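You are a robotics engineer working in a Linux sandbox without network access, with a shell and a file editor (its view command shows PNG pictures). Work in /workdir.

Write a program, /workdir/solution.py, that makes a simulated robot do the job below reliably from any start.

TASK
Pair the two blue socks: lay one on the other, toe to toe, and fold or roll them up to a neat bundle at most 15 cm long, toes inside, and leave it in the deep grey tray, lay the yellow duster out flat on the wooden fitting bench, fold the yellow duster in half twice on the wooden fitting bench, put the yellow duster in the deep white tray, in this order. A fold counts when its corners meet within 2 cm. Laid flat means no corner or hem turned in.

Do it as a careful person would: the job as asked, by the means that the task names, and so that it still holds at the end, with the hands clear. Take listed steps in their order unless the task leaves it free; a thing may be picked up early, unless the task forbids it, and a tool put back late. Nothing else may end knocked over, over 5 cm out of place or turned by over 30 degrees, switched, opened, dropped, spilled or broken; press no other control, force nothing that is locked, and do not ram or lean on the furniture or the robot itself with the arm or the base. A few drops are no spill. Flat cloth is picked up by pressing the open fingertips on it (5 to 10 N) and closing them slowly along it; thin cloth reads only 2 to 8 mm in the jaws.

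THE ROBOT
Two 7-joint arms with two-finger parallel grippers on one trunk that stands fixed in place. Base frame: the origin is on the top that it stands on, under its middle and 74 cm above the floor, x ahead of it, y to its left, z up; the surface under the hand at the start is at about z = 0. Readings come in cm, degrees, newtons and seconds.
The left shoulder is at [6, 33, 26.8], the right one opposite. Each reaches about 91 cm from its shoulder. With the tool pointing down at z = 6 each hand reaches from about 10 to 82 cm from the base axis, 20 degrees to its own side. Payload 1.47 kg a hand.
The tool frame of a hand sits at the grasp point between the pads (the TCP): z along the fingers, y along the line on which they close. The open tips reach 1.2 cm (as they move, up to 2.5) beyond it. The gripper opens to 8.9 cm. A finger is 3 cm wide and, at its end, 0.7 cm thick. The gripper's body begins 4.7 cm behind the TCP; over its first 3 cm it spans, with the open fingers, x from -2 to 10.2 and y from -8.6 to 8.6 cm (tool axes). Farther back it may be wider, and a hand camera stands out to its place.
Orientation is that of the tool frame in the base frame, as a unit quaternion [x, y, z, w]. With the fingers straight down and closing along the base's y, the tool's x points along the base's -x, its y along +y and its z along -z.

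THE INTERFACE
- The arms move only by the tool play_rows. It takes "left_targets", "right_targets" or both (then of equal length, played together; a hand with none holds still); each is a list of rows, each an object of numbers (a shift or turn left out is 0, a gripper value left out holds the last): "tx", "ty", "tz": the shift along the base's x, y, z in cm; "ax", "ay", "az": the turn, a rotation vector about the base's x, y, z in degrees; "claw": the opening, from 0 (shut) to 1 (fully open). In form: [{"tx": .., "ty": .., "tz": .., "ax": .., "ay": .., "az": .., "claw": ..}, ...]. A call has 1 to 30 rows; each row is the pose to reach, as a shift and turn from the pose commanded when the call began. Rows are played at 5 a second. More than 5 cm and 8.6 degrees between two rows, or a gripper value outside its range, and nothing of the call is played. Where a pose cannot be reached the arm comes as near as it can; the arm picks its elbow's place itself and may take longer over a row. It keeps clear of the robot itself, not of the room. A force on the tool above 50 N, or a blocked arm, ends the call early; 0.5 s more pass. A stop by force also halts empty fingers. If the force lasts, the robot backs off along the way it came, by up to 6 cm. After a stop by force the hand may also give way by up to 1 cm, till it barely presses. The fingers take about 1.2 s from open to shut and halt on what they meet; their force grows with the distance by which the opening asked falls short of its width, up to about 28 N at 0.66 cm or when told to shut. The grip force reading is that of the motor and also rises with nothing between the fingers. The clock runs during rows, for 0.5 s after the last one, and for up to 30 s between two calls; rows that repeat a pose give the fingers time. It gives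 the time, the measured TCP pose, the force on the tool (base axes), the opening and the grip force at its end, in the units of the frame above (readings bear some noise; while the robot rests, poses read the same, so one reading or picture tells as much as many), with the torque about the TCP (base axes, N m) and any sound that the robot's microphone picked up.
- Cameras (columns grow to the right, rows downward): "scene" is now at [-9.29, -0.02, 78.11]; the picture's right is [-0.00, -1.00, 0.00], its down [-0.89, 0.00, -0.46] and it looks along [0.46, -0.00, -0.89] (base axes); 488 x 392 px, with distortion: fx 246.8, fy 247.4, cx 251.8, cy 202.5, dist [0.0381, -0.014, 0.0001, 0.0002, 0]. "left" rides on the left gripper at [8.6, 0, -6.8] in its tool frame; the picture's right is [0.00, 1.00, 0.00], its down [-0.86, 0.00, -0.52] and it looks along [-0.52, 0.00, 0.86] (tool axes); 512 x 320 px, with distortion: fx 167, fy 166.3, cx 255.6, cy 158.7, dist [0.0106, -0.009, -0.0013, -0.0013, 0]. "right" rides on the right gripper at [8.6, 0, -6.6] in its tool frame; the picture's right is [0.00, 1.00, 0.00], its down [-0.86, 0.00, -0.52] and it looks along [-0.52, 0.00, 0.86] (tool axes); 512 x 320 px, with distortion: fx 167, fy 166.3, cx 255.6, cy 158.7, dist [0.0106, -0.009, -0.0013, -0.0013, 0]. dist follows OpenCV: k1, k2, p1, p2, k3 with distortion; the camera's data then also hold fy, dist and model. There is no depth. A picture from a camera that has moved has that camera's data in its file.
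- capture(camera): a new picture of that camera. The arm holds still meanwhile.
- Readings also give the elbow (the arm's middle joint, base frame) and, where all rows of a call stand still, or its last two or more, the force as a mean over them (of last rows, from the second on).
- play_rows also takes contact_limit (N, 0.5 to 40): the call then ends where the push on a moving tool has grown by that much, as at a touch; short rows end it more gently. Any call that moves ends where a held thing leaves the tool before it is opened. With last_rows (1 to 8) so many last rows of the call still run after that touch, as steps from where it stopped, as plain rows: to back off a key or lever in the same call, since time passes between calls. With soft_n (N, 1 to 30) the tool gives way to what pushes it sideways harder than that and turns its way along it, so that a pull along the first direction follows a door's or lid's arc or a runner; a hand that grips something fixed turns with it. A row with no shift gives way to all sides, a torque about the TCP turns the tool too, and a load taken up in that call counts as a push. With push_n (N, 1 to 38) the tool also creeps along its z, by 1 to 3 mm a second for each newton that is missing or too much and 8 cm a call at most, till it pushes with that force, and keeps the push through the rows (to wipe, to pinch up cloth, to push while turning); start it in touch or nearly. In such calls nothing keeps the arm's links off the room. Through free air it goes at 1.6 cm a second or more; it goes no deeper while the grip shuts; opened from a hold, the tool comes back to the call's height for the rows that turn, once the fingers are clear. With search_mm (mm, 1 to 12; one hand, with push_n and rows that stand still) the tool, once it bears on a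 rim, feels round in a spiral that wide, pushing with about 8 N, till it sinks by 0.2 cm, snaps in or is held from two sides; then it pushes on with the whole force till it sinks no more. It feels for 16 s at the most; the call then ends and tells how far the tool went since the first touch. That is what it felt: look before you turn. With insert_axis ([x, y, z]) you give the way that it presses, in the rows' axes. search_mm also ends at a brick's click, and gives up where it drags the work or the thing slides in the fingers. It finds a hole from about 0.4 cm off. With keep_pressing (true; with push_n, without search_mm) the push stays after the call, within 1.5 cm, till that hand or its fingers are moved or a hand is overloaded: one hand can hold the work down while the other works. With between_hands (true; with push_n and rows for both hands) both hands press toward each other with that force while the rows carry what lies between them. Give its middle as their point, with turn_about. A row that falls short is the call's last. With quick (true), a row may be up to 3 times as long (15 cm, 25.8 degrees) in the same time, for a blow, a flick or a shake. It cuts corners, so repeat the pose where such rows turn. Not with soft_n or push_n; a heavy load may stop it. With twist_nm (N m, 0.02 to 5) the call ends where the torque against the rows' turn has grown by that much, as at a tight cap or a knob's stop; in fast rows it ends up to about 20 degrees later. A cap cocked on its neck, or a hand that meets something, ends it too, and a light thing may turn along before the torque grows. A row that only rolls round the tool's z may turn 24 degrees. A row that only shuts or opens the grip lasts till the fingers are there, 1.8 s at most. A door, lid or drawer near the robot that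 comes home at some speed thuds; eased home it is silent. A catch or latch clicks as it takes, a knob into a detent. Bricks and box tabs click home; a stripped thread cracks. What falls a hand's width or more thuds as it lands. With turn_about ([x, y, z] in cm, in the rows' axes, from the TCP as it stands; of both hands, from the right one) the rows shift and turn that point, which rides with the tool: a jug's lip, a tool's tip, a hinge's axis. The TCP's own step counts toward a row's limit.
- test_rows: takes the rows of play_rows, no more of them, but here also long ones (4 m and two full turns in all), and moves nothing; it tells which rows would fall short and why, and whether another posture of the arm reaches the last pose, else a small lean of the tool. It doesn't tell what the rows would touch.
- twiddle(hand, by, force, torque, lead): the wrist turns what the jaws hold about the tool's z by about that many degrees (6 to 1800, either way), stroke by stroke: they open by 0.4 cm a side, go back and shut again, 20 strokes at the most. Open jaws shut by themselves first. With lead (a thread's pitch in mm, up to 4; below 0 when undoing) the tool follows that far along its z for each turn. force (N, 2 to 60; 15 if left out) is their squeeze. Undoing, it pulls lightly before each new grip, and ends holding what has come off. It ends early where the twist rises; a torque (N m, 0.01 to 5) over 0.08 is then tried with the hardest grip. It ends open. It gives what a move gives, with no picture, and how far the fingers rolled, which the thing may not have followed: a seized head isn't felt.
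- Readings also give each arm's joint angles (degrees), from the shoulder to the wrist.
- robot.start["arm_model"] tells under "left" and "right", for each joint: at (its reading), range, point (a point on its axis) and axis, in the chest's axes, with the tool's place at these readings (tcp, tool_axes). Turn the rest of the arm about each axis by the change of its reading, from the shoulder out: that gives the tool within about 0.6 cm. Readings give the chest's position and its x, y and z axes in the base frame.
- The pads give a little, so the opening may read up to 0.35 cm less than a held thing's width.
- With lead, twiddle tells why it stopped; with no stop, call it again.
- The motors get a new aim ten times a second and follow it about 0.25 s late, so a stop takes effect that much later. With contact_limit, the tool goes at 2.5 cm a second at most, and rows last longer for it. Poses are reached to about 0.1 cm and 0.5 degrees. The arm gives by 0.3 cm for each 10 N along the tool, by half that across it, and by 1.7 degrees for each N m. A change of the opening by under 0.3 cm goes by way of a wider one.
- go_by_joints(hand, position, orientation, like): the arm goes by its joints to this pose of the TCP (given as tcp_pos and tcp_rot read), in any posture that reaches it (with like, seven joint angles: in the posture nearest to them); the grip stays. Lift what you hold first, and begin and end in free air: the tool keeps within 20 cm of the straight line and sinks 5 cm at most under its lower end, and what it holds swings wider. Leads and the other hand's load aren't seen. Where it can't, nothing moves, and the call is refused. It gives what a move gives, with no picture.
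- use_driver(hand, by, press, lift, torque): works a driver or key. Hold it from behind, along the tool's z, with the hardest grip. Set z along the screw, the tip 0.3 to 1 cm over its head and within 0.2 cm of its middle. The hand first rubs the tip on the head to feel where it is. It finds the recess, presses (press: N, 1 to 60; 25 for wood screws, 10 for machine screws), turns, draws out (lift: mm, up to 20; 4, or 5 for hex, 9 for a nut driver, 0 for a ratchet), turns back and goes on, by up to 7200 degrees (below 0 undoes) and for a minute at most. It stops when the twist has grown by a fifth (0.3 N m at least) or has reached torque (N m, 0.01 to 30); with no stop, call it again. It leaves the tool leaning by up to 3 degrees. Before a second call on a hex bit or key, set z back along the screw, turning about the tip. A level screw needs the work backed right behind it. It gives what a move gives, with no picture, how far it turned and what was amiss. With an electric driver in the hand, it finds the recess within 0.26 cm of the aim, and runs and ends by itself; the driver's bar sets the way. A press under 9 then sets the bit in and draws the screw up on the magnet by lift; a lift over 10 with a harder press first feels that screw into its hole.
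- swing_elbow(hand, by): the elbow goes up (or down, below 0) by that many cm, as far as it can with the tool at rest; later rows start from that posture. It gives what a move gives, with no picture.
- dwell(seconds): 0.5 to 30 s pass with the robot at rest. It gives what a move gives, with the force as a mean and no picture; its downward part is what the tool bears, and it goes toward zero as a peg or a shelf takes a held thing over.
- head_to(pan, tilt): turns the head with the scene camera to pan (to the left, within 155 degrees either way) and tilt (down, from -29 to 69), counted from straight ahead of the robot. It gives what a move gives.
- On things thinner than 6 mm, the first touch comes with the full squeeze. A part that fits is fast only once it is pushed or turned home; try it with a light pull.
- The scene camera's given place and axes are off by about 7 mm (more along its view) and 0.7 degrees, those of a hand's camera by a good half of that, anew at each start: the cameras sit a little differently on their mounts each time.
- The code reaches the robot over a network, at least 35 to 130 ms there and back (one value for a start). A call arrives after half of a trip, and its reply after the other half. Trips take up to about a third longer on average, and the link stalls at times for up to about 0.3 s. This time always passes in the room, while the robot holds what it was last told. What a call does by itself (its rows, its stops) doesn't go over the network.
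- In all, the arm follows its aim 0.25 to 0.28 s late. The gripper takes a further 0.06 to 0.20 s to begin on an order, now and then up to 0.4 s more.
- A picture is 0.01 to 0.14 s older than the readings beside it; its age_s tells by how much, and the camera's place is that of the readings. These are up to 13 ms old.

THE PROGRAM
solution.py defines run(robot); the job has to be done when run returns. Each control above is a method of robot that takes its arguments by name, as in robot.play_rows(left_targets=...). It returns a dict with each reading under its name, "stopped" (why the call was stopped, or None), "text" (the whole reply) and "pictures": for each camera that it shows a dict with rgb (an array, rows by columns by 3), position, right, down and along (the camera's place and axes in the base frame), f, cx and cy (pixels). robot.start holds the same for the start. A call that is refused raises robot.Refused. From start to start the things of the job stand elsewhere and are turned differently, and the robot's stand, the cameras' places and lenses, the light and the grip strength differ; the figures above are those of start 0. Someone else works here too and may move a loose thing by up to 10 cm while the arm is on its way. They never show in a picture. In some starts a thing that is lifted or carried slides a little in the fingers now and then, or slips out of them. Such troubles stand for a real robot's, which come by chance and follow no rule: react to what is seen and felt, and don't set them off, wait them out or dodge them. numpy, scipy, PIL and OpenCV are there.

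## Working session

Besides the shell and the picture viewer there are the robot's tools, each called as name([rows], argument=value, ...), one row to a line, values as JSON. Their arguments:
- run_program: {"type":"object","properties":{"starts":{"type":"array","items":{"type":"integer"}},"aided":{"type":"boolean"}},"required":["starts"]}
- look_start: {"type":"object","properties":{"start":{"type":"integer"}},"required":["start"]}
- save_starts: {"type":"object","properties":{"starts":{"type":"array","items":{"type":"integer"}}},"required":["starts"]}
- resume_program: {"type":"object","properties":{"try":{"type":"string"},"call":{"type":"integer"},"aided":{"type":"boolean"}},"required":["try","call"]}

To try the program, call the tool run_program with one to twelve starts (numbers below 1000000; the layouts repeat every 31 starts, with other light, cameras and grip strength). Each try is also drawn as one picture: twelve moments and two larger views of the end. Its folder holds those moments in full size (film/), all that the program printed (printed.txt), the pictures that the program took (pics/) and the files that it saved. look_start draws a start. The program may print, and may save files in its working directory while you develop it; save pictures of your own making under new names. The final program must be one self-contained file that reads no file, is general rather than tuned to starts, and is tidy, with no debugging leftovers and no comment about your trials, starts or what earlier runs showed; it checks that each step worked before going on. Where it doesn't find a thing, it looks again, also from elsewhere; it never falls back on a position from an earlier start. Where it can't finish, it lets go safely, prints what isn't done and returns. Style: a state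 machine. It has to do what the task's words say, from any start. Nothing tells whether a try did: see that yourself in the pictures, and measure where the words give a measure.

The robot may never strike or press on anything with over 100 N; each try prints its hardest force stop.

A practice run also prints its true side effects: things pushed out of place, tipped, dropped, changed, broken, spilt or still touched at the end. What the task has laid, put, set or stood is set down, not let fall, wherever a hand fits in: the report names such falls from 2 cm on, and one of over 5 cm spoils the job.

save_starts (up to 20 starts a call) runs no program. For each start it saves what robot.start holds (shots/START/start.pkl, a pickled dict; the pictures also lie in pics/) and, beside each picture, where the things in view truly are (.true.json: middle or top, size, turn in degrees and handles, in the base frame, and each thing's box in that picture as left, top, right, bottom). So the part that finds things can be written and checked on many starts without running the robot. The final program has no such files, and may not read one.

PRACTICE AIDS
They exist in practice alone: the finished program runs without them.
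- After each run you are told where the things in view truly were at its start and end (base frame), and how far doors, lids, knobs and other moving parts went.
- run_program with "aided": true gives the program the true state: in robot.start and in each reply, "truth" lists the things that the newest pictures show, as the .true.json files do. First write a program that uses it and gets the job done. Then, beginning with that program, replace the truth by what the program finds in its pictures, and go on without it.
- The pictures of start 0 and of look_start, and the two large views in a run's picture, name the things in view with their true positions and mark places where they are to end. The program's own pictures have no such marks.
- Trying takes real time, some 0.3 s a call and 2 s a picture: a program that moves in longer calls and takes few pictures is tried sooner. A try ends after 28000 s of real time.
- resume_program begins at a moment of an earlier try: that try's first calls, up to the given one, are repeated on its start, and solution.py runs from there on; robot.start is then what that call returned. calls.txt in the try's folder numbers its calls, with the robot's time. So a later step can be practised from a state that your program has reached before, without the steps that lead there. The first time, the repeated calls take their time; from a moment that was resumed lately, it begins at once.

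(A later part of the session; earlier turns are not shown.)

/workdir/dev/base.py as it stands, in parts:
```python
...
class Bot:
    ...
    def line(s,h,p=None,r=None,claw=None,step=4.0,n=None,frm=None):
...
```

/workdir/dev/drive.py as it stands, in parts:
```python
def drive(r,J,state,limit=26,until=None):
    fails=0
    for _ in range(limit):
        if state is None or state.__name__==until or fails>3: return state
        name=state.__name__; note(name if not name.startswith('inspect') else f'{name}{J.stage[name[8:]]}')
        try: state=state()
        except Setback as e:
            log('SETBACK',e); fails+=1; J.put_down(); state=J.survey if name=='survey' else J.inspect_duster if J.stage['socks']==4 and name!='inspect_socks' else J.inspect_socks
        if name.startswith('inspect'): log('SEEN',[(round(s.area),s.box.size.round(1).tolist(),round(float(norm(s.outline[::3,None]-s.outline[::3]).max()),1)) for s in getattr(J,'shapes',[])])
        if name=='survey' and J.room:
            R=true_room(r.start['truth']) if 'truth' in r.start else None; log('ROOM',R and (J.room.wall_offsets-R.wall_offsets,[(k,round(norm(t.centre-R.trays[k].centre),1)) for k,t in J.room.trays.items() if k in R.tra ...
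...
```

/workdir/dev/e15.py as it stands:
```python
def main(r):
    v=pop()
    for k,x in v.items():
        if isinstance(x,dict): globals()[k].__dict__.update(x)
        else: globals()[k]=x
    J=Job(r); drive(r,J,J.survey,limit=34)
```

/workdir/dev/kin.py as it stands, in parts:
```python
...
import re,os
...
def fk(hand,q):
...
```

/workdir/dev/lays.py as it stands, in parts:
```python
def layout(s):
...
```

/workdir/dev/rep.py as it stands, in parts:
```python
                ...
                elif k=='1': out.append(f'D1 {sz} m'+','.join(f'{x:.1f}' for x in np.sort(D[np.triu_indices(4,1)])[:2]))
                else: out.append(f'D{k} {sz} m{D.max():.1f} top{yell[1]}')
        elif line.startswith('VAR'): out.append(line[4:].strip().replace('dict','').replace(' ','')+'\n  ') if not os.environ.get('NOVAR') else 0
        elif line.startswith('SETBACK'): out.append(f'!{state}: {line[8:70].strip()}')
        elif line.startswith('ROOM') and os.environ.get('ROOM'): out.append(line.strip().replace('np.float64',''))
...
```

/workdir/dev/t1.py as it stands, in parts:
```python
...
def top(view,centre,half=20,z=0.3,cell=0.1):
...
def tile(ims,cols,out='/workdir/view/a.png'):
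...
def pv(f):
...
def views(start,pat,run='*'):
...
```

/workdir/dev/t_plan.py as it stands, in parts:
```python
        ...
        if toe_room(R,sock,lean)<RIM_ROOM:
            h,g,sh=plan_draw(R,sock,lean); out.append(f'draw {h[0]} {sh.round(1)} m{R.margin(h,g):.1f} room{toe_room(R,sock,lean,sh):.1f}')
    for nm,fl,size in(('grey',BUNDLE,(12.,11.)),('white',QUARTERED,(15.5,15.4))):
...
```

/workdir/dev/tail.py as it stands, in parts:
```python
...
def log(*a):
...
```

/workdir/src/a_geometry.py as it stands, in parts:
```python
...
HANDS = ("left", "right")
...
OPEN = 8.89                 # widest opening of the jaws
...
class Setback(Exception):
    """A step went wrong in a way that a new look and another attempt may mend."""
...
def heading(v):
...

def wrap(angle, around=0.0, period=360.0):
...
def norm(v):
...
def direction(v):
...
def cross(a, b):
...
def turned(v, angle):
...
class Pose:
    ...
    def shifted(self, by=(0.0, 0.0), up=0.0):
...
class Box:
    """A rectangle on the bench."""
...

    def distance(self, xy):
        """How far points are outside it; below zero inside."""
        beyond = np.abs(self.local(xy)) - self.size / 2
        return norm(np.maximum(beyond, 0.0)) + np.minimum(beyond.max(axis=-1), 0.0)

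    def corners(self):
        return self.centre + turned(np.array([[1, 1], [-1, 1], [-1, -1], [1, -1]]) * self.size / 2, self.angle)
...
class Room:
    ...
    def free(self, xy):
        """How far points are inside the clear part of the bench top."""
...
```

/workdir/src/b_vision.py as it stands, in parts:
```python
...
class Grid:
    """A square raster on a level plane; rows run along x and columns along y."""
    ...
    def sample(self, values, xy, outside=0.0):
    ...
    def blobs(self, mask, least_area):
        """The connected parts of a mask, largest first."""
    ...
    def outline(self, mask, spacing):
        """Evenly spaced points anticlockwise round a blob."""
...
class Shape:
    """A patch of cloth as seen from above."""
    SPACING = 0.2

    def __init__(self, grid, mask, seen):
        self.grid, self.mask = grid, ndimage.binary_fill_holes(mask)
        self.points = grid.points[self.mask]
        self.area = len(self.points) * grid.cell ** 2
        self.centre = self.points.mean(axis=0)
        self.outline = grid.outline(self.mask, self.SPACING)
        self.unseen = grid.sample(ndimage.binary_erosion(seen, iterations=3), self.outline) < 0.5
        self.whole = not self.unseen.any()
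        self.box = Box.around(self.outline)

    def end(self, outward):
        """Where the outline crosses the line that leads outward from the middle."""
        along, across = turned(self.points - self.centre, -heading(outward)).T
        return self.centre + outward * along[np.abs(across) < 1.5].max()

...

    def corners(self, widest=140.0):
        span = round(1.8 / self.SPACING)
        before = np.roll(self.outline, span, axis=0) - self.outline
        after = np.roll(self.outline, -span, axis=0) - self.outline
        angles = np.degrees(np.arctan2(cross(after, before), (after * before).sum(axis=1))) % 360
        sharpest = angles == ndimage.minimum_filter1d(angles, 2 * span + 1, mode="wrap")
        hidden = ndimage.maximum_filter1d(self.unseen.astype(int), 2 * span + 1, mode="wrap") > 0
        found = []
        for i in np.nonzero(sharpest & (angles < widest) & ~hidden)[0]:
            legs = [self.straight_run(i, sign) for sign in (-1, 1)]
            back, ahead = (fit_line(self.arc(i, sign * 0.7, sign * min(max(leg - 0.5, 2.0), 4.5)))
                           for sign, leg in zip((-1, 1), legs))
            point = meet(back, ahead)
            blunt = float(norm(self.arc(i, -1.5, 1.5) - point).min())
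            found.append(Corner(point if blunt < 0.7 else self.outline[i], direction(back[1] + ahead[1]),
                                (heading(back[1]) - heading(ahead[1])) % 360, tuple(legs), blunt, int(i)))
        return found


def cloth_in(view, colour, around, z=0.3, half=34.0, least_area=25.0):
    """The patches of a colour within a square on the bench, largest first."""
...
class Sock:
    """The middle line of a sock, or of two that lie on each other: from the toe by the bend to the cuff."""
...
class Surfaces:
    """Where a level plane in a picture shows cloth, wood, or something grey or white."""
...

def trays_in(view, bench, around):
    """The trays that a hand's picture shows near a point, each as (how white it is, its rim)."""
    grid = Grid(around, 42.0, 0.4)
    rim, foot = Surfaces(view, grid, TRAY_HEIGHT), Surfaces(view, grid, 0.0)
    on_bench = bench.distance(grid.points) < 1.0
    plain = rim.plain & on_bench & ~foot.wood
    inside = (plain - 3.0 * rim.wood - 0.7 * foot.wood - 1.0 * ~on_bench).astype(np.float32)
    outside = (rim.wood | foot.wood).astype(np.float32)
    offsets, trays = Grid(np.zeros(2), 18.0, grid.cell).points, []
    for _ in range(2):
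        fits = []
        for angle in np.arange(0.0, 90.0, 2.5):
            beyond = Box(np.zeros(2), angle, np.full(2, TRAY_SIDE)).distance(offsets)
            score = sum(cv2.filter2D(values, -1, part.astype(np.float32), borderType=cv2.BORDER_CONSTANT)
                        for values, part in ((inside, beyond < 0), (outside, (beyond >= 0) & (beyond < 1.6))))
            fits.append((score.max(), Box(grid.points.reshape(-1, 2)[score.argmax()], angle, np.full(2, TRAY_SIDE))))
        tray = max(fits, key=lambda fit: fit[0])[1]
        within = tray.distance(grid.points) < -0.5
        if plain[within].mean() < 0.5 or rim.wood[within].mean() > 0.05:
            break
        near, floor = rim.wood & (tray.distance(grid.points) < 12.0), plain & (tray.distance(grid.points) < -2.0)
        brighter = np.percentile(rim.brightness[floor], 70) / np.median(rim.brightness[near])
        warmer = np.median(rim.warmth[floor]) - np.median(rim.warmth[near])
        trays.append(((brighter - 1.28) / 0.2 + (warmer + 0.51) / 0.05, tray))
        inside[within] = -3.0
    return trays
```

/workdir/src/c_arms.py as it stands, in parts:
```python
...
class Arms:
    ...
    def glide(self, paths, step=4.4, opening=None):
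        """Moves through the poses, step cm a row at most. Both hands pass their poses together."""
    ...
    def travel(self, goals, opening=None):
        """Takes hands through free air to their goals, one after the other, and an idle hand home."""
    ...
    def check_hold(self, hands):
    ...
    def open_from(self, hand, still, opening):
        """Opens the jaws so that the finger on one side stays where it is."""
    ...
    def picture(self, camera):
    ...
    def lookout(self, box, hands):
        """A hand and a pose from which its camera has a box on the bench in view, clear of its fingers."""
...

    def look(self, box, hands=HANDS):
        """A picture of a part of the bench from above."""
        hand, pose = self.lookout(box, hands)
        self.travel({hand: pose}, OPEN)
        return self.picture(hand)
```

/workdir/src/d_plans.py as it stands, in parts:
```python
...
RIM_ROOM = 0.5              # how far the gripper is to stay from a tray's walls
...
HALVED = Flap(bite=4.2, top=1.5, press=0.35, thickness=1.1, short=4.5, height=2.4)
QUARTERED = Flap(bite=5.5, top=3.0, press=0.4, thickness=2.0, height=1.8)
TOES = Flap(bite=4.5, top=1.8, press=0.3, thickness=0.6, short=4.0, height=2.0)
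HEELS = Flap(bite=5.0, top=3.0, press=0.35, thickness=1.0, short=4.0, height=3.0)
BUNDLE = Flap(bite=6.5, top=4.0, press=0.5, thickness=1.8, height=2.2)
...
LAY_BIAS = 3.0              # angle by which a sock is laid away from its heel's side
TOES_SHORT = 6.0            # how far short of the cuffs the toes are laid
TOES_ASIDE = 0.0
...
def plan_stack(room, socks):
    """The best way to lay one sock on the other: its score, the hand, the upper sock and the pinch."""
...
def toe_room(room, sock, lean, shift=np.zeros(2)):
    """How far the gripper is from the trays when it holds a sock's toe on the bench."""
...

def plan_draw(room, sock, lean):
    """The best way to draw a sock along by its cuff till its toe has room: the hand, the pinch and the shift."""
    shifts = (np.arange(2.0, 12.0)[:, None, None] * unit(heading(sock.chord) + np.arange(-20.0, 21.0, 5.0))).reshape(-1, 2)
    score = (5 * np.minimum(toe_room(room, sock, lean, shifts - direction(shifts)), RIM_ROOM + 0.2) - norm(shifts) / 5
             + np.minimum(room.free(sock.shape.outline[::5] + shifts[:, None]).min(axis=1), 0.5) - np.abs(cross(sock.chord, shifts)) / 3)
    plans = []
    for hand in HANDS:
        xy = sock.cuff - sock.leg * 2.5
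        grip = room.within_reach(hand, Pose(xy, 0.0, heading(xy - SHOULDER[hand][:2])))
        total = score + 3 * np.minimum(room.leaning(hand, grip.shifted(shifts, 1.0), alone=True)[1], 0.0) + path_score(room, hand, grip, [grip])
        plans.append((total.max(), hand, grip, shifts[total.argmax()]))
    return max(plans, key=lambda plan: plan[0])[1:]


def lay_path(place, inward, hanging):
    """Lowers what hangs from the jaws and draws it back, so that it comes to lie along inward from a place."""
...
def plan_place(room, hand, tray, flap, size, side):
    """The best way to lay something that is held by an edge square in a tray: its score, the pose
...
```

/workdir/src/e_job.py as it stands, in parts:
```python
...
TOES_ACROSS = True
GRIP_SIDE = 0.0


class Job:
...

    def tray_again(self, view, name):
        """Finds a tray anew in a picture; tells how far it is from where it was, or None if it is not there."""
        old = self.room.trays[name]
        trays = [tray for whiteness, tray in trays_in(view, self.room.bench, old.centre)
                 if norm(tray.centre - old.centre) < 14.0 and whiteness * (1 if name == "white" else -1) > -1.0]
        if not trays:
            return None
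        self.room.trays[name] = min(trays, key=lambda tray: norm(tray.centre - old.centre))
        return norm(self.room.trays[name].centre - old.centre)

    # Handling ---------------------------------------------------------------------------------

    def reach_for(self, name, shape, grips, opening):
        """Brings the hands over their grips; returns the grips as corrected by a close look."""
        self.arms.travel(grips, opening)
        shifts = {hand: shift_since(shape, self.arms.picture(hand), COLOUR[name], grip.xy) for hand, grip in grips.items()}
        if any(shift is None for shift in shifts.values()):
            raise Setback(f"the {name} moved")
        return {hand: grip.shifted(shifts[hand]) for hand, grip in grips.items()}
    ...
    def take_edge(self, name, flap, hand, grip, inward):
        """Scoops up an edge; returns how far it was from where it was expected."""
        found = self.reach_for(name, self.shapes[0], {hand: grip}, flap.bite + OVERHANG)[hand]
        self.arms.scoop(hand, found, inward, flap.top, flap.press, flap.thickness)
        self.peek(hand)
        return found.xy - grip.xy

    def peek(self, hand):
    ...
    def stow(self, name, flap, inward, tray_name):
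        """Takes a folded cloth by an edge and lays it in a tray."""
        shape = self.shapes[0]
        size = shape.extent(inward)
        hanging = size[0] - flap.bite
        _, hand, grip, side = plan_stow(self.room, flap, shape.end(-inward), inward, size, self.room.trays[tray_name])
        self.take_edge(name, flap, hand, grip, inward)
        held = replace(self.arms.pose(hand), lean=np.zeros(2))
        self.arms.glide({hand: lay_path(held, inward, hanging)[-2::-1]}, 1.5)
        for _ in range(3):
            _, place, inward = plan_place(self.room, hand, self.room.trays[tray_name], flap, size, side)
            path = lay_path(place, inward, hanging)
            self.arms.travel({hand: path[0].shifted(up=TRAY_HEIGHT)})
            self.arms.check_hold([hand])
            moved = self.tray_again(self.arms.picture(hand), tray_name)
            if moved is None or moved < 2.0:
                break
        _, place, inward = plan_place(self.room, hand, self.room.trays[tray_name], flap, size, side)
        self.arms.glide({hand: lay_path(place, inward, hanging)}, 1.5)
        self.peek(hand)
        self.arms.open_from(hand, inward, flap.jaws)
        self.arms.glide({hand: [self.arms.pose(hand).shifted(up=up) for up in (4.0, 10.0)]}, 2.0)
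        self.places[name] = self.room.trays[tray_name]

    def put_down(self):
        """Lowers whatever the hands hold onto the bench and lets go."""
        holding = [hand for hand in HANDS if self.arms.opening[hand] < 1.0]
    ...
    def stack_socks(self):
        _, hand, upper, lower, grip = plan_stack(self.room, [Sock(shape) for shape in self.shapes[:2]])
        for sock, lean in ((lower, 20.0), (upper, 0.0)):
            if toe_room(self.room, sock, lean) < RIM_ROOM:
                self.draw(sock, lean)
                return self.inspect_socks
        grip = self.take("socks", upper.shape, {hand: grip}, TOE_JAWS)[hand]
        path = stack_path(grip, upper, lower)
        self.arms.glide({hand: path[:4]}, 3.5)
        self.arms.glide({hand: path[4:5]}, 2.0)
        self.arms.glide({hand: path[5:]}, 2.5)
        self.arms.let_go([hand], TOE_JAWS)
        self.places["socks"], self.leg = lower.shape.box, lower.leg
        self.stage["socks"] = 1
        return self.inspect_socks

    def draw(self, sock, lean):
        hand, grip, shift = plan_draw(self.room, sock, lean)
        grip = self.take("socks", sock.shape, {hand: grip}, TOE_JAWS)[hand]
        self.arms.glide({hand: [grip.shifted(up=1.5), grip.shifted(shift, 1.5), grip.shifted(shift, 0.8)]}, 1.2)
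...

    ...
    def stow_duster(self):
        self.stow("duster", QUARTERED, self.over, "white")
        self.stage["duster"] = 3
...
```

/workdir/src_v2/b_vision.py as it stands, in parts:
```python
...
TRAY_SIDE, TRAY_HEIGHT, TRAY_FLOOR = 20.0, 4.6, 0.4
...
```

View /workdir/view/b.png

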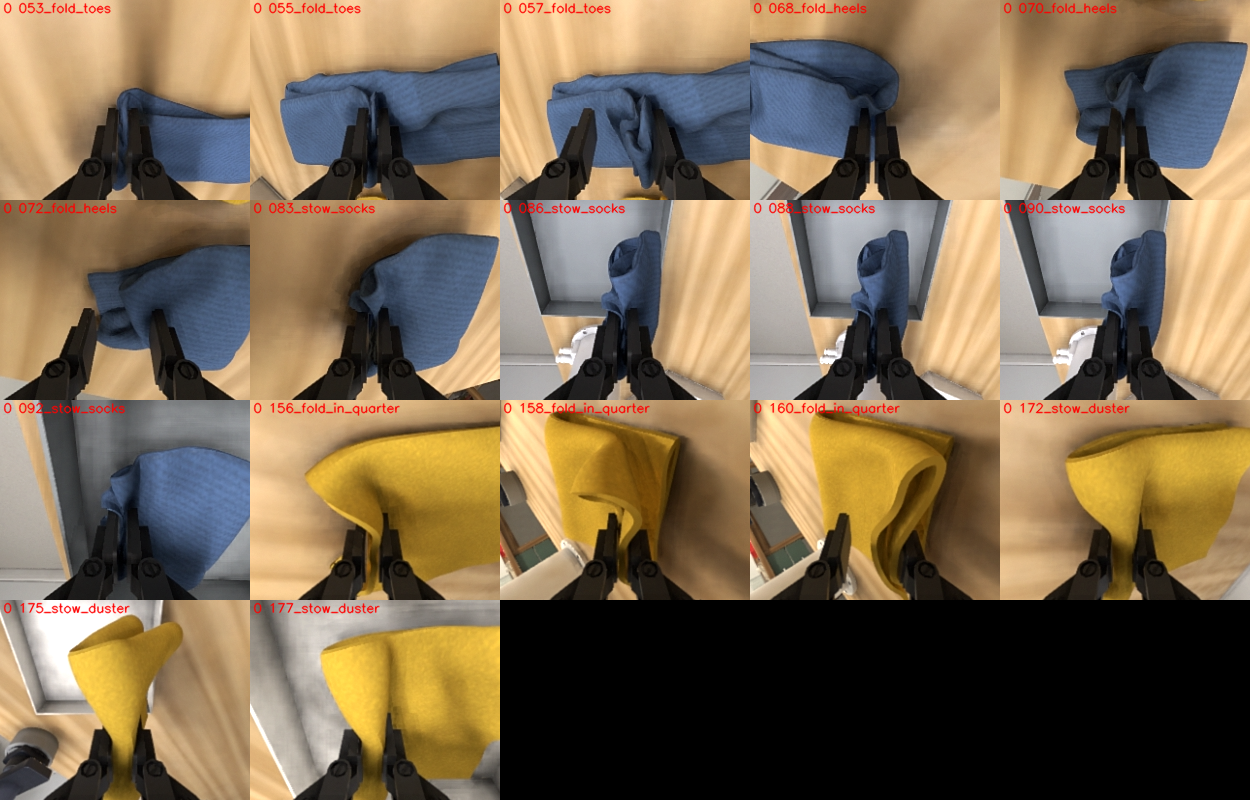

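View /workdir/view/a.png

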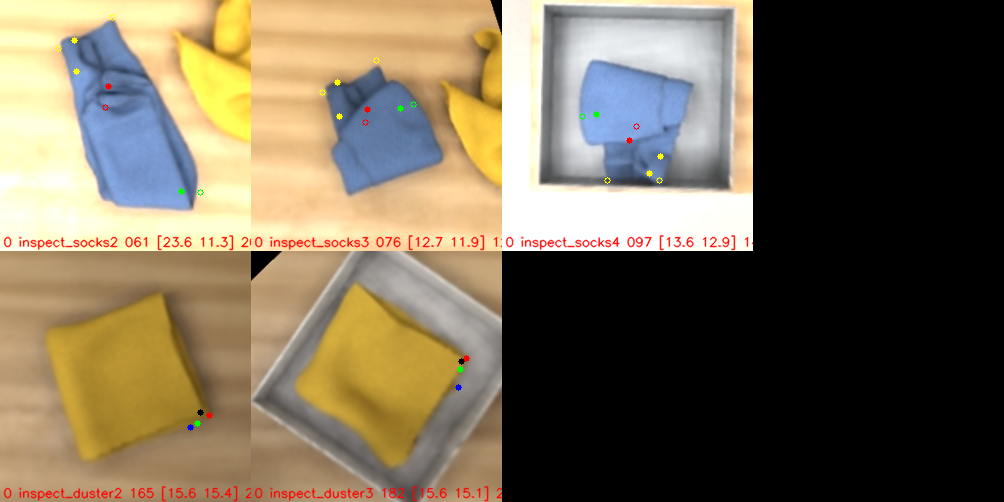

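```bash
cd /workdir; python - <<'E'
p='src/b_vision.py'; s=open(p).read()
s=s.replace('''        self.grid, self.mask = grid, ndimage.binary_fill_holes(mask)
''','''        self.grid, self.mask, self.seen = grid, ndimage.binary_fill_holes(mask), seen
''')
s=s.replace('''    def end(self, outward):''','''    def parts(self):
        """The patches that it falls into when it is cut at its narrow places."""
        depth = ndimage.distance_transform_edt(self.mask) * self.grid.cell
        for least in (1.0, 2.0, 3.0):
            cores = self.grid.blobs(depth > least, 30.0)
            if len(cores) > 1:
                nearest = np.argmin([ndimage.distance_transform_edt(~core) for core in cores], axis=0)
                return [Shape(self.grid, self.mask & (nearest == i), self.seen) for i in range(len(cores))]
        return [self]

    def end(self, outward):''')
s=s.replace('''def trays_in(view, bench, around):''','''def tray_gone(view, tray):
    """Whether a picture shows the bench's wood where a tray should be."""
    grid = Grid(tray.centre, 30.0, 0.4)
    wood = ndimage.binary_opening(Surfaces(view, grid, TRAY_HEIGHT).wood, iterations=2)
    return np.sum(wood & (tray.distance(grid.points) < -1.5)) * grid.cell ** 2 > 12.0


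def trays_in(view, bench, around):''')
open(p,'w').write(s)

p='src/c_arms.py'; s=open(p).read()
s=s.replace('''    def look(self, box, hands=HANDS):
        """A picture of a part of the bench from above."""
        hand, pose = self.lookout(box, hands)
        self.travel({hand: pose}, OPEN)
''','''    def look(self, box, holding=None):
        """A picture of a part of the bench from above; by the hand that is holding something, if one is."""
        hand, pose = self.lookout(box, [holding] if holding else HANDS)
        self.travel({hand: pose}, None if holding else OPEN)
''')
open(p,'w').write(s)

p='src/d_plans.py'; s=open(p).read()
s=s.replace('''def plan_draw(room, sock, lean):''','''def plan_draw(room, sock, lean, other):''')
s=s.replace('''np.arange(-20.0, 21.0, 5.0))).reshape(-1, 2)
    score = (5 * np.minimum(toe_room(room, sock, lean, shifts - direction(shifts)), RIM_ROOM + 0.2) - norm(shifts) / 5
             + np.minimum(room.free(sock.shape.outline[::5] + shifts[:, None]).min(axis=1), 0.5) - np.abs(cross(sock.chord, shifts)) / 3)
''','''np.arange(-30.0, 31.0, 5.0))).reshape(-1, 2)
    outlines = sock.shape.outline[::5] + shifts[:, None]
    score = (5 * np.minimum(toe_room(room, sock, lean, shifts - 0.5 * direction(shifts)), RIM_ROOM + 0.2) - norm(shifts) / 5
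             + np.minimum(room.free(outlines).min(axis=1), 0.5) - np.abs(cross(sock.chord, shifts)) / 3
             + 2 * np.minimum(other.shape.distance(outlines).min(axis=1), 0.8))
''')
s=s.replace('TOES_SHORT = 6.0 ','TOES_SHORT = 5.0 ')
open(p,'w').write(s)

p='src/b_vision.py'; s=open(p).read()
s=s.replace('''    def end(self, outward):''','''    def distance(self, xy):
        """How far points are outside it; below zero inside."""
        cells = ndimage.distance_transform_edt(~self.mask) - ndimage.distance_transform_edt(self.mask)
        return self.grid.sample(cells * self.grid.cell, xy, outside=50.0)

    def end(self, outward):''')
open(p,'w').write(s)

p='src/e_job.py'; s=open(p).read()
s=s.replace('''[Sock(shape) for shape in self.shapes[:2]])
        for sock, lean in ((lower, 20.0), (upper, 0.0)):
            if toe_room(self.room, sock, lean) < RIM_ROOM:
                self.draw(sock, lean)''','''[Sock(part) for shape in self.shapes for part in shape.parts()][:2])
        for sock, lean, other in ((lower, 20.0, upper), (upper, 0.0, lower)):
            if toe_room(self.room, sock, lean) < RIM_ROOM:
                self.draw(sock, lean, other)''')
s=s.replace('''    def draw(self, sock, lean):
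        hand, grip, shift = plan_draw(self.room, sock, lean)''','''    def draw(self, sock, lean, other):
        hand, grip, shift = plan_draw(self.room, sock, lean, other)''')
a=s.index('''        for _ in range(3):
            _, place, inward = plan_place('''); b=s.index('''        self.peek(hand)
        self.arms.open_from(hand, inward, flap.jaws)''')
s=s[:a]+'''        for _ in range(3):
            tray = self.find_tray(tray_name, hand)
            _, place, inward = plan_place(self.room, hand, tray, flap, size, side)
            path = lay_path(place, inward, hanging)
            self.arms.travel({hand: path[0].shifted(up=TRAY_HEIGHT)})
            self.arms.check_hold([hand])
            if not tray_gone(self.arms.picture(hand), tray):
                break
        else:
            raise Setback(f"the {tray_name} tray is not where it was seen")
        self.arms.glide({hand: path}, 1.5)
'''+s[b:]
a=s.index('    def tray_again('); b=s.index('    # Handling ---')
s=s[:a]+'''    def find_tray(self, name, holding=None):
        """Looks at a tray again, which someone may have moved."""
        for _ in range(3):
            old = self.room.trays[name]
            view = self.arms.look(replace(old, size=old.size + 4.0), holding)
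            trays = [tray for whiteness, tray in trays_in(view, self.room.bench, old.centre)
                     if norm(tray.centre - old.centre) < 14.0 and whiteness * (1 if name == "white" else -1) > -1.0]
            if not trays:
                break
            tray = self.room.trays[name] = min(trays, key=lambda tray: norm(tray.centre - old.centre))
            if norm(tray.centre - old.centre) < 3.0:
                return tray
        raise Setback(f"the {name} tray is not where it was")

'''+s[b:]
open(p,'w').write(s)

p='dev/drive.py'; s=open(p).read()
s=s.replace("        if name.startswith('inspect'): log(","        if name=='inspect_duster' and hasattr(J,'over'): log('AX',(J.shapes[0].box.centre.round(1).tolist(),round(float(J.shapes[0].box.angle),1),round(float(heading(getattr(J,'lying',J.over))),1)))\n        if name.startswith('stow'): log('TRAYS',{k:(t.centre.round(1).tolist(),float(t.angle)) for k,t in J.room.trays.items()})\n        if name.startswith('inspect'): log(")
open(p,'w').write(s)
p='src/e_job.py'; s=open(p).read()
s=s.replace('''        self.places[name] = self.room.trays[tray_name]

''','''        self.places[name] = self.room.trays[tray_name]
        return inward

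''').replace('''        self.stow("duster", QUARTERED, self.over, "white")''','''        self.over = turned(self.stow("duster", QUARTERED, turned(self.over, DUSTER_SIDE), "white"), -DUSTER_SIDE)''').replace('GRIP_SIDE = 0.0','GRIP_SIDE = 0.0\nDUSTER_SIDE = 0.0')
open(p,'w').write(s)
p='dev/rep.py'; s=open(p).read()
s=s.replace("                else: out.append(f'D{k} {sz} m{D.max():.1f} top{yell[1]}')","""                else:
                    if k=='2': order=np.argsort(yell[0][:,2])
                    a=np.radians((ax[1]-ax[2]+45)%90-45+ax[2]); u=np.array([np.cos(a),np.sin(a)]); v=np.array([-u[1],u[0]]); v*=np.sign(v@(c.mean(0)-ax[0])); e=c[order[1:]]-c[order[0]]
                    out.append(f'D{k} {sz} m{D.max():.1f} u'+','.join(f'{x:.1f}' for x in e@u)+' v'+','.join(f'{x:.1f}' for x in e@v)+f' top{yell[1]}')""")
s=s.replace("        elif line.startswith('SETBACK')","        elif line.startswith('AX'): ax=eval(line[3:])\n        elif line.startswith('SETBACK')")
open(p,'w').write(s)
E
sed -i 's/h,g,sh=plan_draw(R,sock,lean)/h,g,sh=plan_draw(R,sock,lean,up if sock is lo else lo)/' dev/t_plan.py; python dev/t_plan.py 0 1 5 7 16 24| cut -c1-110
cat > dev/t_parts.py <<'E'
exec(open('/workdir/dev/kin.py').read())
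for s in (1,2,3,5,7,9,14,16,19,24,30):
    v=pv(views(s,'*inspect_socks0','026')[-1]); sh=cloth_in(v,is_blue,v.position[:2],half=45)
    print(s,[(round(p.area),p.box.size.round(1).tolist()) for x in sh for p in x.parts()])
R=layout(0)
for f in views(0,'*stow*','026'):
    v=pv(f); print(f[-28:],v.position.round(0),[tray_gone(v,Box(t.centre+d,t.angle,t.size*0+20)) for t in [R.trays['grey' if 'socks' in f else 'white']] for d in([0,0],[3,0],[-3,0],[0,3],[0,-3])])
E
python dev/t_parts.py
cat > dev/queue.txt <<'E'
TOES_ACROSS=1,TOES=dict(lean=0),HEELS=dict(bite=4,lean=0,short=2.5),BUNDLE=dict(bite=6.5),HALVED=dict(bite=4.2,lean=0,short=5),QUARTERED=dict(bite=5.5),DUSTER_SIDE=180
TOES_ACROSS=0,TOES=dict(lean=0),HEELS=dict(bite=5.5,lean=0,short=3),BUNDLE=dict(bite=8),HALVED=dict(bite=4.2,lean=45,height=2.3,jaws=3.5,short=4),QUARTERED=dict(bite=4.5)
TOES_ACROSS=1,TOES=dict(lean=35,height=2.5),HEELS=dict(bite=4,lean=35,short=2),BUNDLE=dict(bite=6.5),HALVED=dict(bite=4.2,lean=0,wipe=5,short=5),QUARTERED=dict(bite=6.5)
TOES_ACROSS=0,TOES=dict(lean=35,bite=3.5),HEELS=dict(bite=5.5,lean=35,short=2),BUNDLE=dict(bite=6.5),GRIP_SIDE=90,HALVED=dict(bite=3.3,lean=45,height=2.3,jaws=3,wipe=5,short=3.3),QUARTERED=dict(bite=5.5),DUSTER_SIDE=90
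TOES_ACROSS=1,TOES=dict(lean=0),HEELS=dict(bite=4,lean=0,wipe=4,short=2.5),BUNDLE=dict(bite=5),HALVED=dict(bite=3.3,lean=0,wipe=5,short=4.3),QUARTERED=dict(bite=4.5),DUSTER_SIDE=-90
TOES_ACROSS=0,TOES=dict(lean=0,bite=3.5),HEELS=dict(bite=3,lean=20,short=1.5),BUNDLE=dict(bite=8),GRIP_SIDE=90,HALVED=dict(bite=3.3,lean=25,height=3,jaws=5,short=3.8),QUARTERED=dict(bite=6.5,press=0.7)
TOES_ACROSS=1,TOES=dict(lean=35,height=2.5),HEELS=dict(bite=4,lean=35,wipe=4,short=2),BUNDLE=dict(bite=8),HALVED=dict(bite=3.3,lean=0,short=4.3),QUARTERED=dict(bite=3.8)
TOES_ACROSS=0,TOES=dict(lean=35,wipe=4),HEELS=dict(bite=4,lean=35,wipe=4,short=1),BUNDLE=dict(bite=4),HALVED=dict(bite=5,lean=45,height=2.3,jaws=3.5,short=4.7,wipe=5),QUARTERED=dict(bite=4.5,press=0.7)
TOES_ACROSS=1,TOES=dict(lean=20,height=2.2),HEELS=dict(bite=4,lean=20,short=2),BUNDLE=dict(bite=6.5),GRIP_SIDE=-90,HALVED=dict(bite=2.6,lean=25,short=3.2),QUARTERED=dict(bite=4.5),DUSTER_SIDE=90
TOES_ACROSS=0,TOES=dict(lean=0,wipe=4),HEELS=dict(bite=5.5,lean=0,wipe=5,short=3),BUNDLE=dict(bite=5),HALVED=dict(bite=4.2,lean=25,height=3,jaws=5,short=4.7),QUARTERED=dict(bite=4.5),DUSTER_SIDE=180
TOES_ACROSS=1,TOES=dict(lean=20,height=2.2),HEELS=dict(bite=4,lean=0,short=1.5),BUNDLE=dict(bite=5),GRIP_SIDE=-90,HALVED=dict(bite=4.2,lean=25,wipe=5,short=4.7),QUARTERED=dict(bite=3.2)
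TOES_ACROSS=0,TOES=dict(lean=20,bite=3.5),HEELS=dict(bite=4,lean=20,short=1),BUNDLE=dict(bite=6.5),HALVED=dict(bite=3.3,lean=45,height=2.3,jaws=3.5,short=3.3),QUARTERED=dict(bite=5.5),DUSTER_SIDE=-90
E
dev/build.sh dev/tail.py dev/drive.py dev/e15.py
```

```text
0 stack 0.8 l lo[22. 51.] | draw l [3.  0.1] m5.2 room2.1 | gl -0.0/0,-0.0/0 | wl -0.1/0,-0.0/0 | wr -0.0/0,-0
1 stack -1.1 l lo[22. 71.] | draw l [ 6.9 -1.1] m6.5 room1.9 | draw l [2.9 0.6] m0.9 room1.4 | gl -0.0/0,-0.0/
5 stack -1.5 l lo[55. 53.] | draw l [ 4.1 -5.7] m0.4 room1.7 | draw l [ 3.3 -2.2] m0.3 room1.7 | gl -0.0/0,-0.
7 stack -1.5 l lo[22. 51.] | draw l [ 6.9 -1.1] m5.2 room1.3 | draw l [3.8 1.1] m5.9 room1.6 | gl -0.6/5,-0.5/
16 stack -1.3 l lo[17. 76.] | draw l [ 6.9 -1.1] m7.2 room1.4 | draw l [2.9 0.6] m0.6 room1.2 | gl -0.0/0,-0.0
24 stack 0.4 l lo[51. 49.] | draw l [ 2.9 -2.8] m1.1 room2.0 | gl -0.0/0,-0.0/0 | wl -0.1/0,-0.0/0 | wr -0.3/0
1 [(602, [34.7, 33.3])]
2 [(605, [38.8, 26.5])]
3 [(604, [34.2, 31.7])]
5 [(588, [43.9, 26.3])]
7 [(592, [38.5, 30.9])]
9 [(590, [34.8, 32.1])]
14 [(604, [34.2, 31.6])]
16 [(586, [44.1, 26.5])]
19 [(596, [34.7, 29.8])]
24 [(605, [34.2, 31.7])]
30 [(609, [35.0, 30.5])]
iews/079_left_stow_socks.pkl [62. 43. 20.] [np.False_, np.True_, np.False_, np.False_, np.False_]
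iews/083_left_stow_socks.pkl [63. 44. 10.] [np.False_, np.True_, np.False_, np.False_, np.True_]
iews/086_left_stow_socks.pkl [12. 64. 26.] [np.False_, np.True_, np.False_, np.True_, np.False_]
iews/088_left_stow_socks.pkl [ 8. 64. 26.] [np.False_, np.True_, np.False_, np.True_, np.False_]
iews/090_left_stow_socks.pkl [12. 64. 26.] [np.False_, np.True_, np.False_, np.True_, np.False_]
iews/092_left_stow_socks.pkl [ 1. 64. 11.] [np.False_, np.True_, np.False_, np.False_, np.False_]
ws/168_right_stow_duster.pkl [ 38. -28.  21.] [np.False_, np.False_, np.False_, np.False_, np.False_]
ws/172_right_stow_duster.pkl [ 37. -27.  10.] [np.False_, np.False_, np.False_, np.False_, np.False_]
ws/175_right_stow_duster.pkl [36. 14. 28.] [np.False_, np.False_, np.True_, np.False_, np.False_]
ws/177_right_stow_duster.pkl [28. 20. 12.] [np.False_, np.False_, np.False_, np.False_, np.False_]
1708 solution.py
```

```bash
cd /workdir; python - <<'E'
exec(open('/workdir/dev/kin.py').read())
ims=[]
for s in (1,2,7,24):
    v=pv(views(s,'*inspect_socks0','026')[-1]); sh=cloth_in(v,is_blue,v.position[:2],half=45)[0]
    im,px=top(v,sh.box.centre,24,cell=0.16); cv2.polylines(im,[np.array([px(p) for p in sh.outline])],True,(255,0,0),1); ims.append(im)
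tile(ims,4)
E
```

```text
(no output)
```

View /workdir/view/a.png

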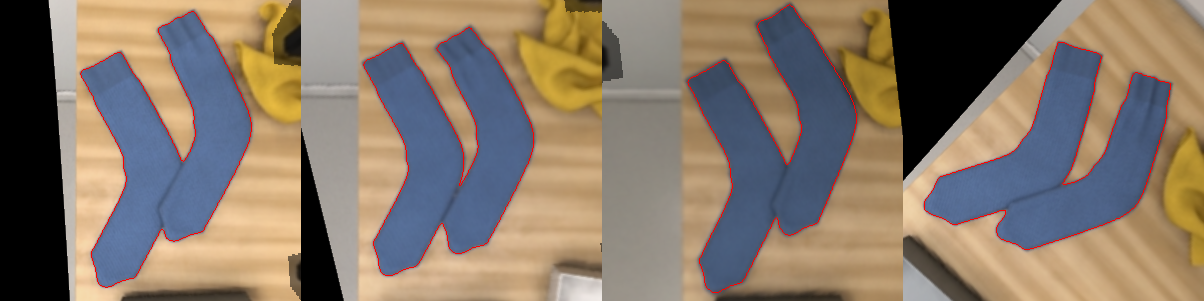

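```bash
cd /workdir; python - <<'E'
p='src/b_vision.py'; s=open(p).read()
a=s.index('    def parts(self):'); b=s.index('    def distance(self, xy):')
s=s[:a]+'''    def cut_at_notches(self):
        """The patches that it falls into when it is cut between its two sharpest notches."""
        angles = self.angles()
        notches = np.nonzero(angles == ndimage.maximum_filter1d(angles, 25, mode="wrap"))[0]
        ends = self.outline[notches[np.argsort(-angles[notches])[:2]]]
        ends = (ends + 0.5 * direction(ends - ends.mean(axis=0)) - self.grid.origin) / self.grid.cell
        mask = cv2.line(self.mask.astype(np.uint8), *map(tuple, ends[[0, -1], ::-1].round().astype(int).tolist()), 0, 2)
        return [Shape(self.grid, blob, self.seen) for blob in self.grid.blobs(mask > 0, 25.0)]

'''+s[b:]
s=s.replace('''    def corners(self, widest=140.0):
        span = round(1.8 / self.SPACING)
        before = np.roll(self.outline, span, axis=0) - self.outline
        after = np.roll(self.outline, -span, axis=0) - self.outline
        angles = np.degrees(np.arctan2(cross(after, before), (after * before).sum(axis=1))) % 360
''','''    def angles(self):
        """The inner angle at each point of the outline."""
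        before, after = (np.roll(self.outline, shift, axis=0) - self.outline for shift in (self.SPAN, -self.SPAN))
        return (heading(before) - heading(after)) % 360

    def corners(self, widest=140.0):
        angles, span = self.angles(), self.SPAN
''').replace('''    SPACING = 0.2
''','''    SPACING = 0.2           # of the outline's points
    SPAN = 9                # points to either side over which an angle is taken
''')
open(p,'w').write(s)
p='src/e_job.py'; s=open(p).read()
s=s.replace('''[Sock(part) for shape in self.shapes for part in shape.parts()][:2])''','''[Sock(shape) for shape in (self.shapes if len(self.shapes) > 1 else self.shapes[0].cut_at_notches())[:2]])''')
open(p,'w').write(s)
E
cat > dev/t_parts.py <<'E'
exec(open('/workdir/dev/kin.py').read())
for s in (1,2,3,5,7,9,14,16,19,24,30):
    R=layout(s); out=[]
    for f in (views(s,'*inspect_socks0','026')[-1],[f for f in views(s,'*inspect_socks0','026') if f<views(s,'*stack_socks','026')[0]][-1]):
        v=pv(f); sh=cloth_in(v,is_blue,v.position[:2],half=45); sh=sh if len(sh)>1 else sh[0].cut_at_notches()
        socks=[Sock(x) for x in sh]; sc,hand,up,lo,grip=plan_stack(R,socks); o=f'{[round(p.area) for p in sh]} lo{lo.toe.round(0)}'
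        for sock,lean,other in((lo,20.,up),(up,0.,lo)):
            if toe_room(R,sock,lean)<RIM_ROOM: h,g,d=plan_draw(R,sock,lean,other); o+=f' draw{lean:.0f} {norm(d):.0f}@{wrap(heading(d)-heading(sock.chord)):.0f} gap{other.shape.distance(sock.shape.outline+d).min():.1f}'
        out.append(o)
    print(s,' | '.join(out[::-1]))
E
python dev/t_parts.py; dev/build.sh dev/tail.py dev/drive.py dev/e15.py
```

```text
1 [315, 310] lo[22. 71.] draw20 7@-15 gap0.8 draw0 3@0 gap0.8 | [308, 291] lo[29. 71.] draw0 3@-10 gap0.8
2 [309, 305] lo[17. 76.] draw20 3@0 gap0.9 | [309, 293] lo[20. 77.]
3 [312, 308] lo[45. 42.] draw20 4@-10 gap1.1 draw0 3@0 gap0.8 | [308, 293] lo[48. 39.] draw0 3@-10 gap0.9
5 [308, 307] lo[55. 53.] draw20 7@-15 gap0.9 draw0 3@0 gap0.8 | [299, 285] lo[61. 47.] draw0 4@-10 gap0.8
7 [308, 308] lo[21. 51.] draw20 8@-15 gap0.7 draw0 4@5 gap0.7 | [299, 291] lo[31. 50.] draw0 4@-5 gap1.0
9 [311, 309] lo[22. 51.] draw20 6@-15 gap1.0 | [298, 289] lo[29. 51.]
14 [310, 307] lo[21. 71.] draw20 4@-10 gap1.0 draw0 2@-15 gap0.8 | [310, 291] lo[26. 71.] draw0 3@-10 gap0.9
16 [311, 307] lo[16. 76.] draw20 8@-15 gap0.7 draw0 4@5 gap0.6 | [300, 283] lo[25. 76.] draw0 4@-5 gap1.0
19 [311, 306] lo[22. 51.] draw20 3@0 gap0.9 | [300, 293] lo[26. 51.]
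24 [312, 310] lo[51. 49.] draw20 4@-10 gap1.0 | [310, 293] lo[55. 46.]
30 [310, 308] lo[16. 66.] draw20 4@-10 gap1.0 draw0 2@-15 gap0.8 | [312, 295] lo[21. 66.] draw0 2@-10 gap0.8
1710 solution.py
```

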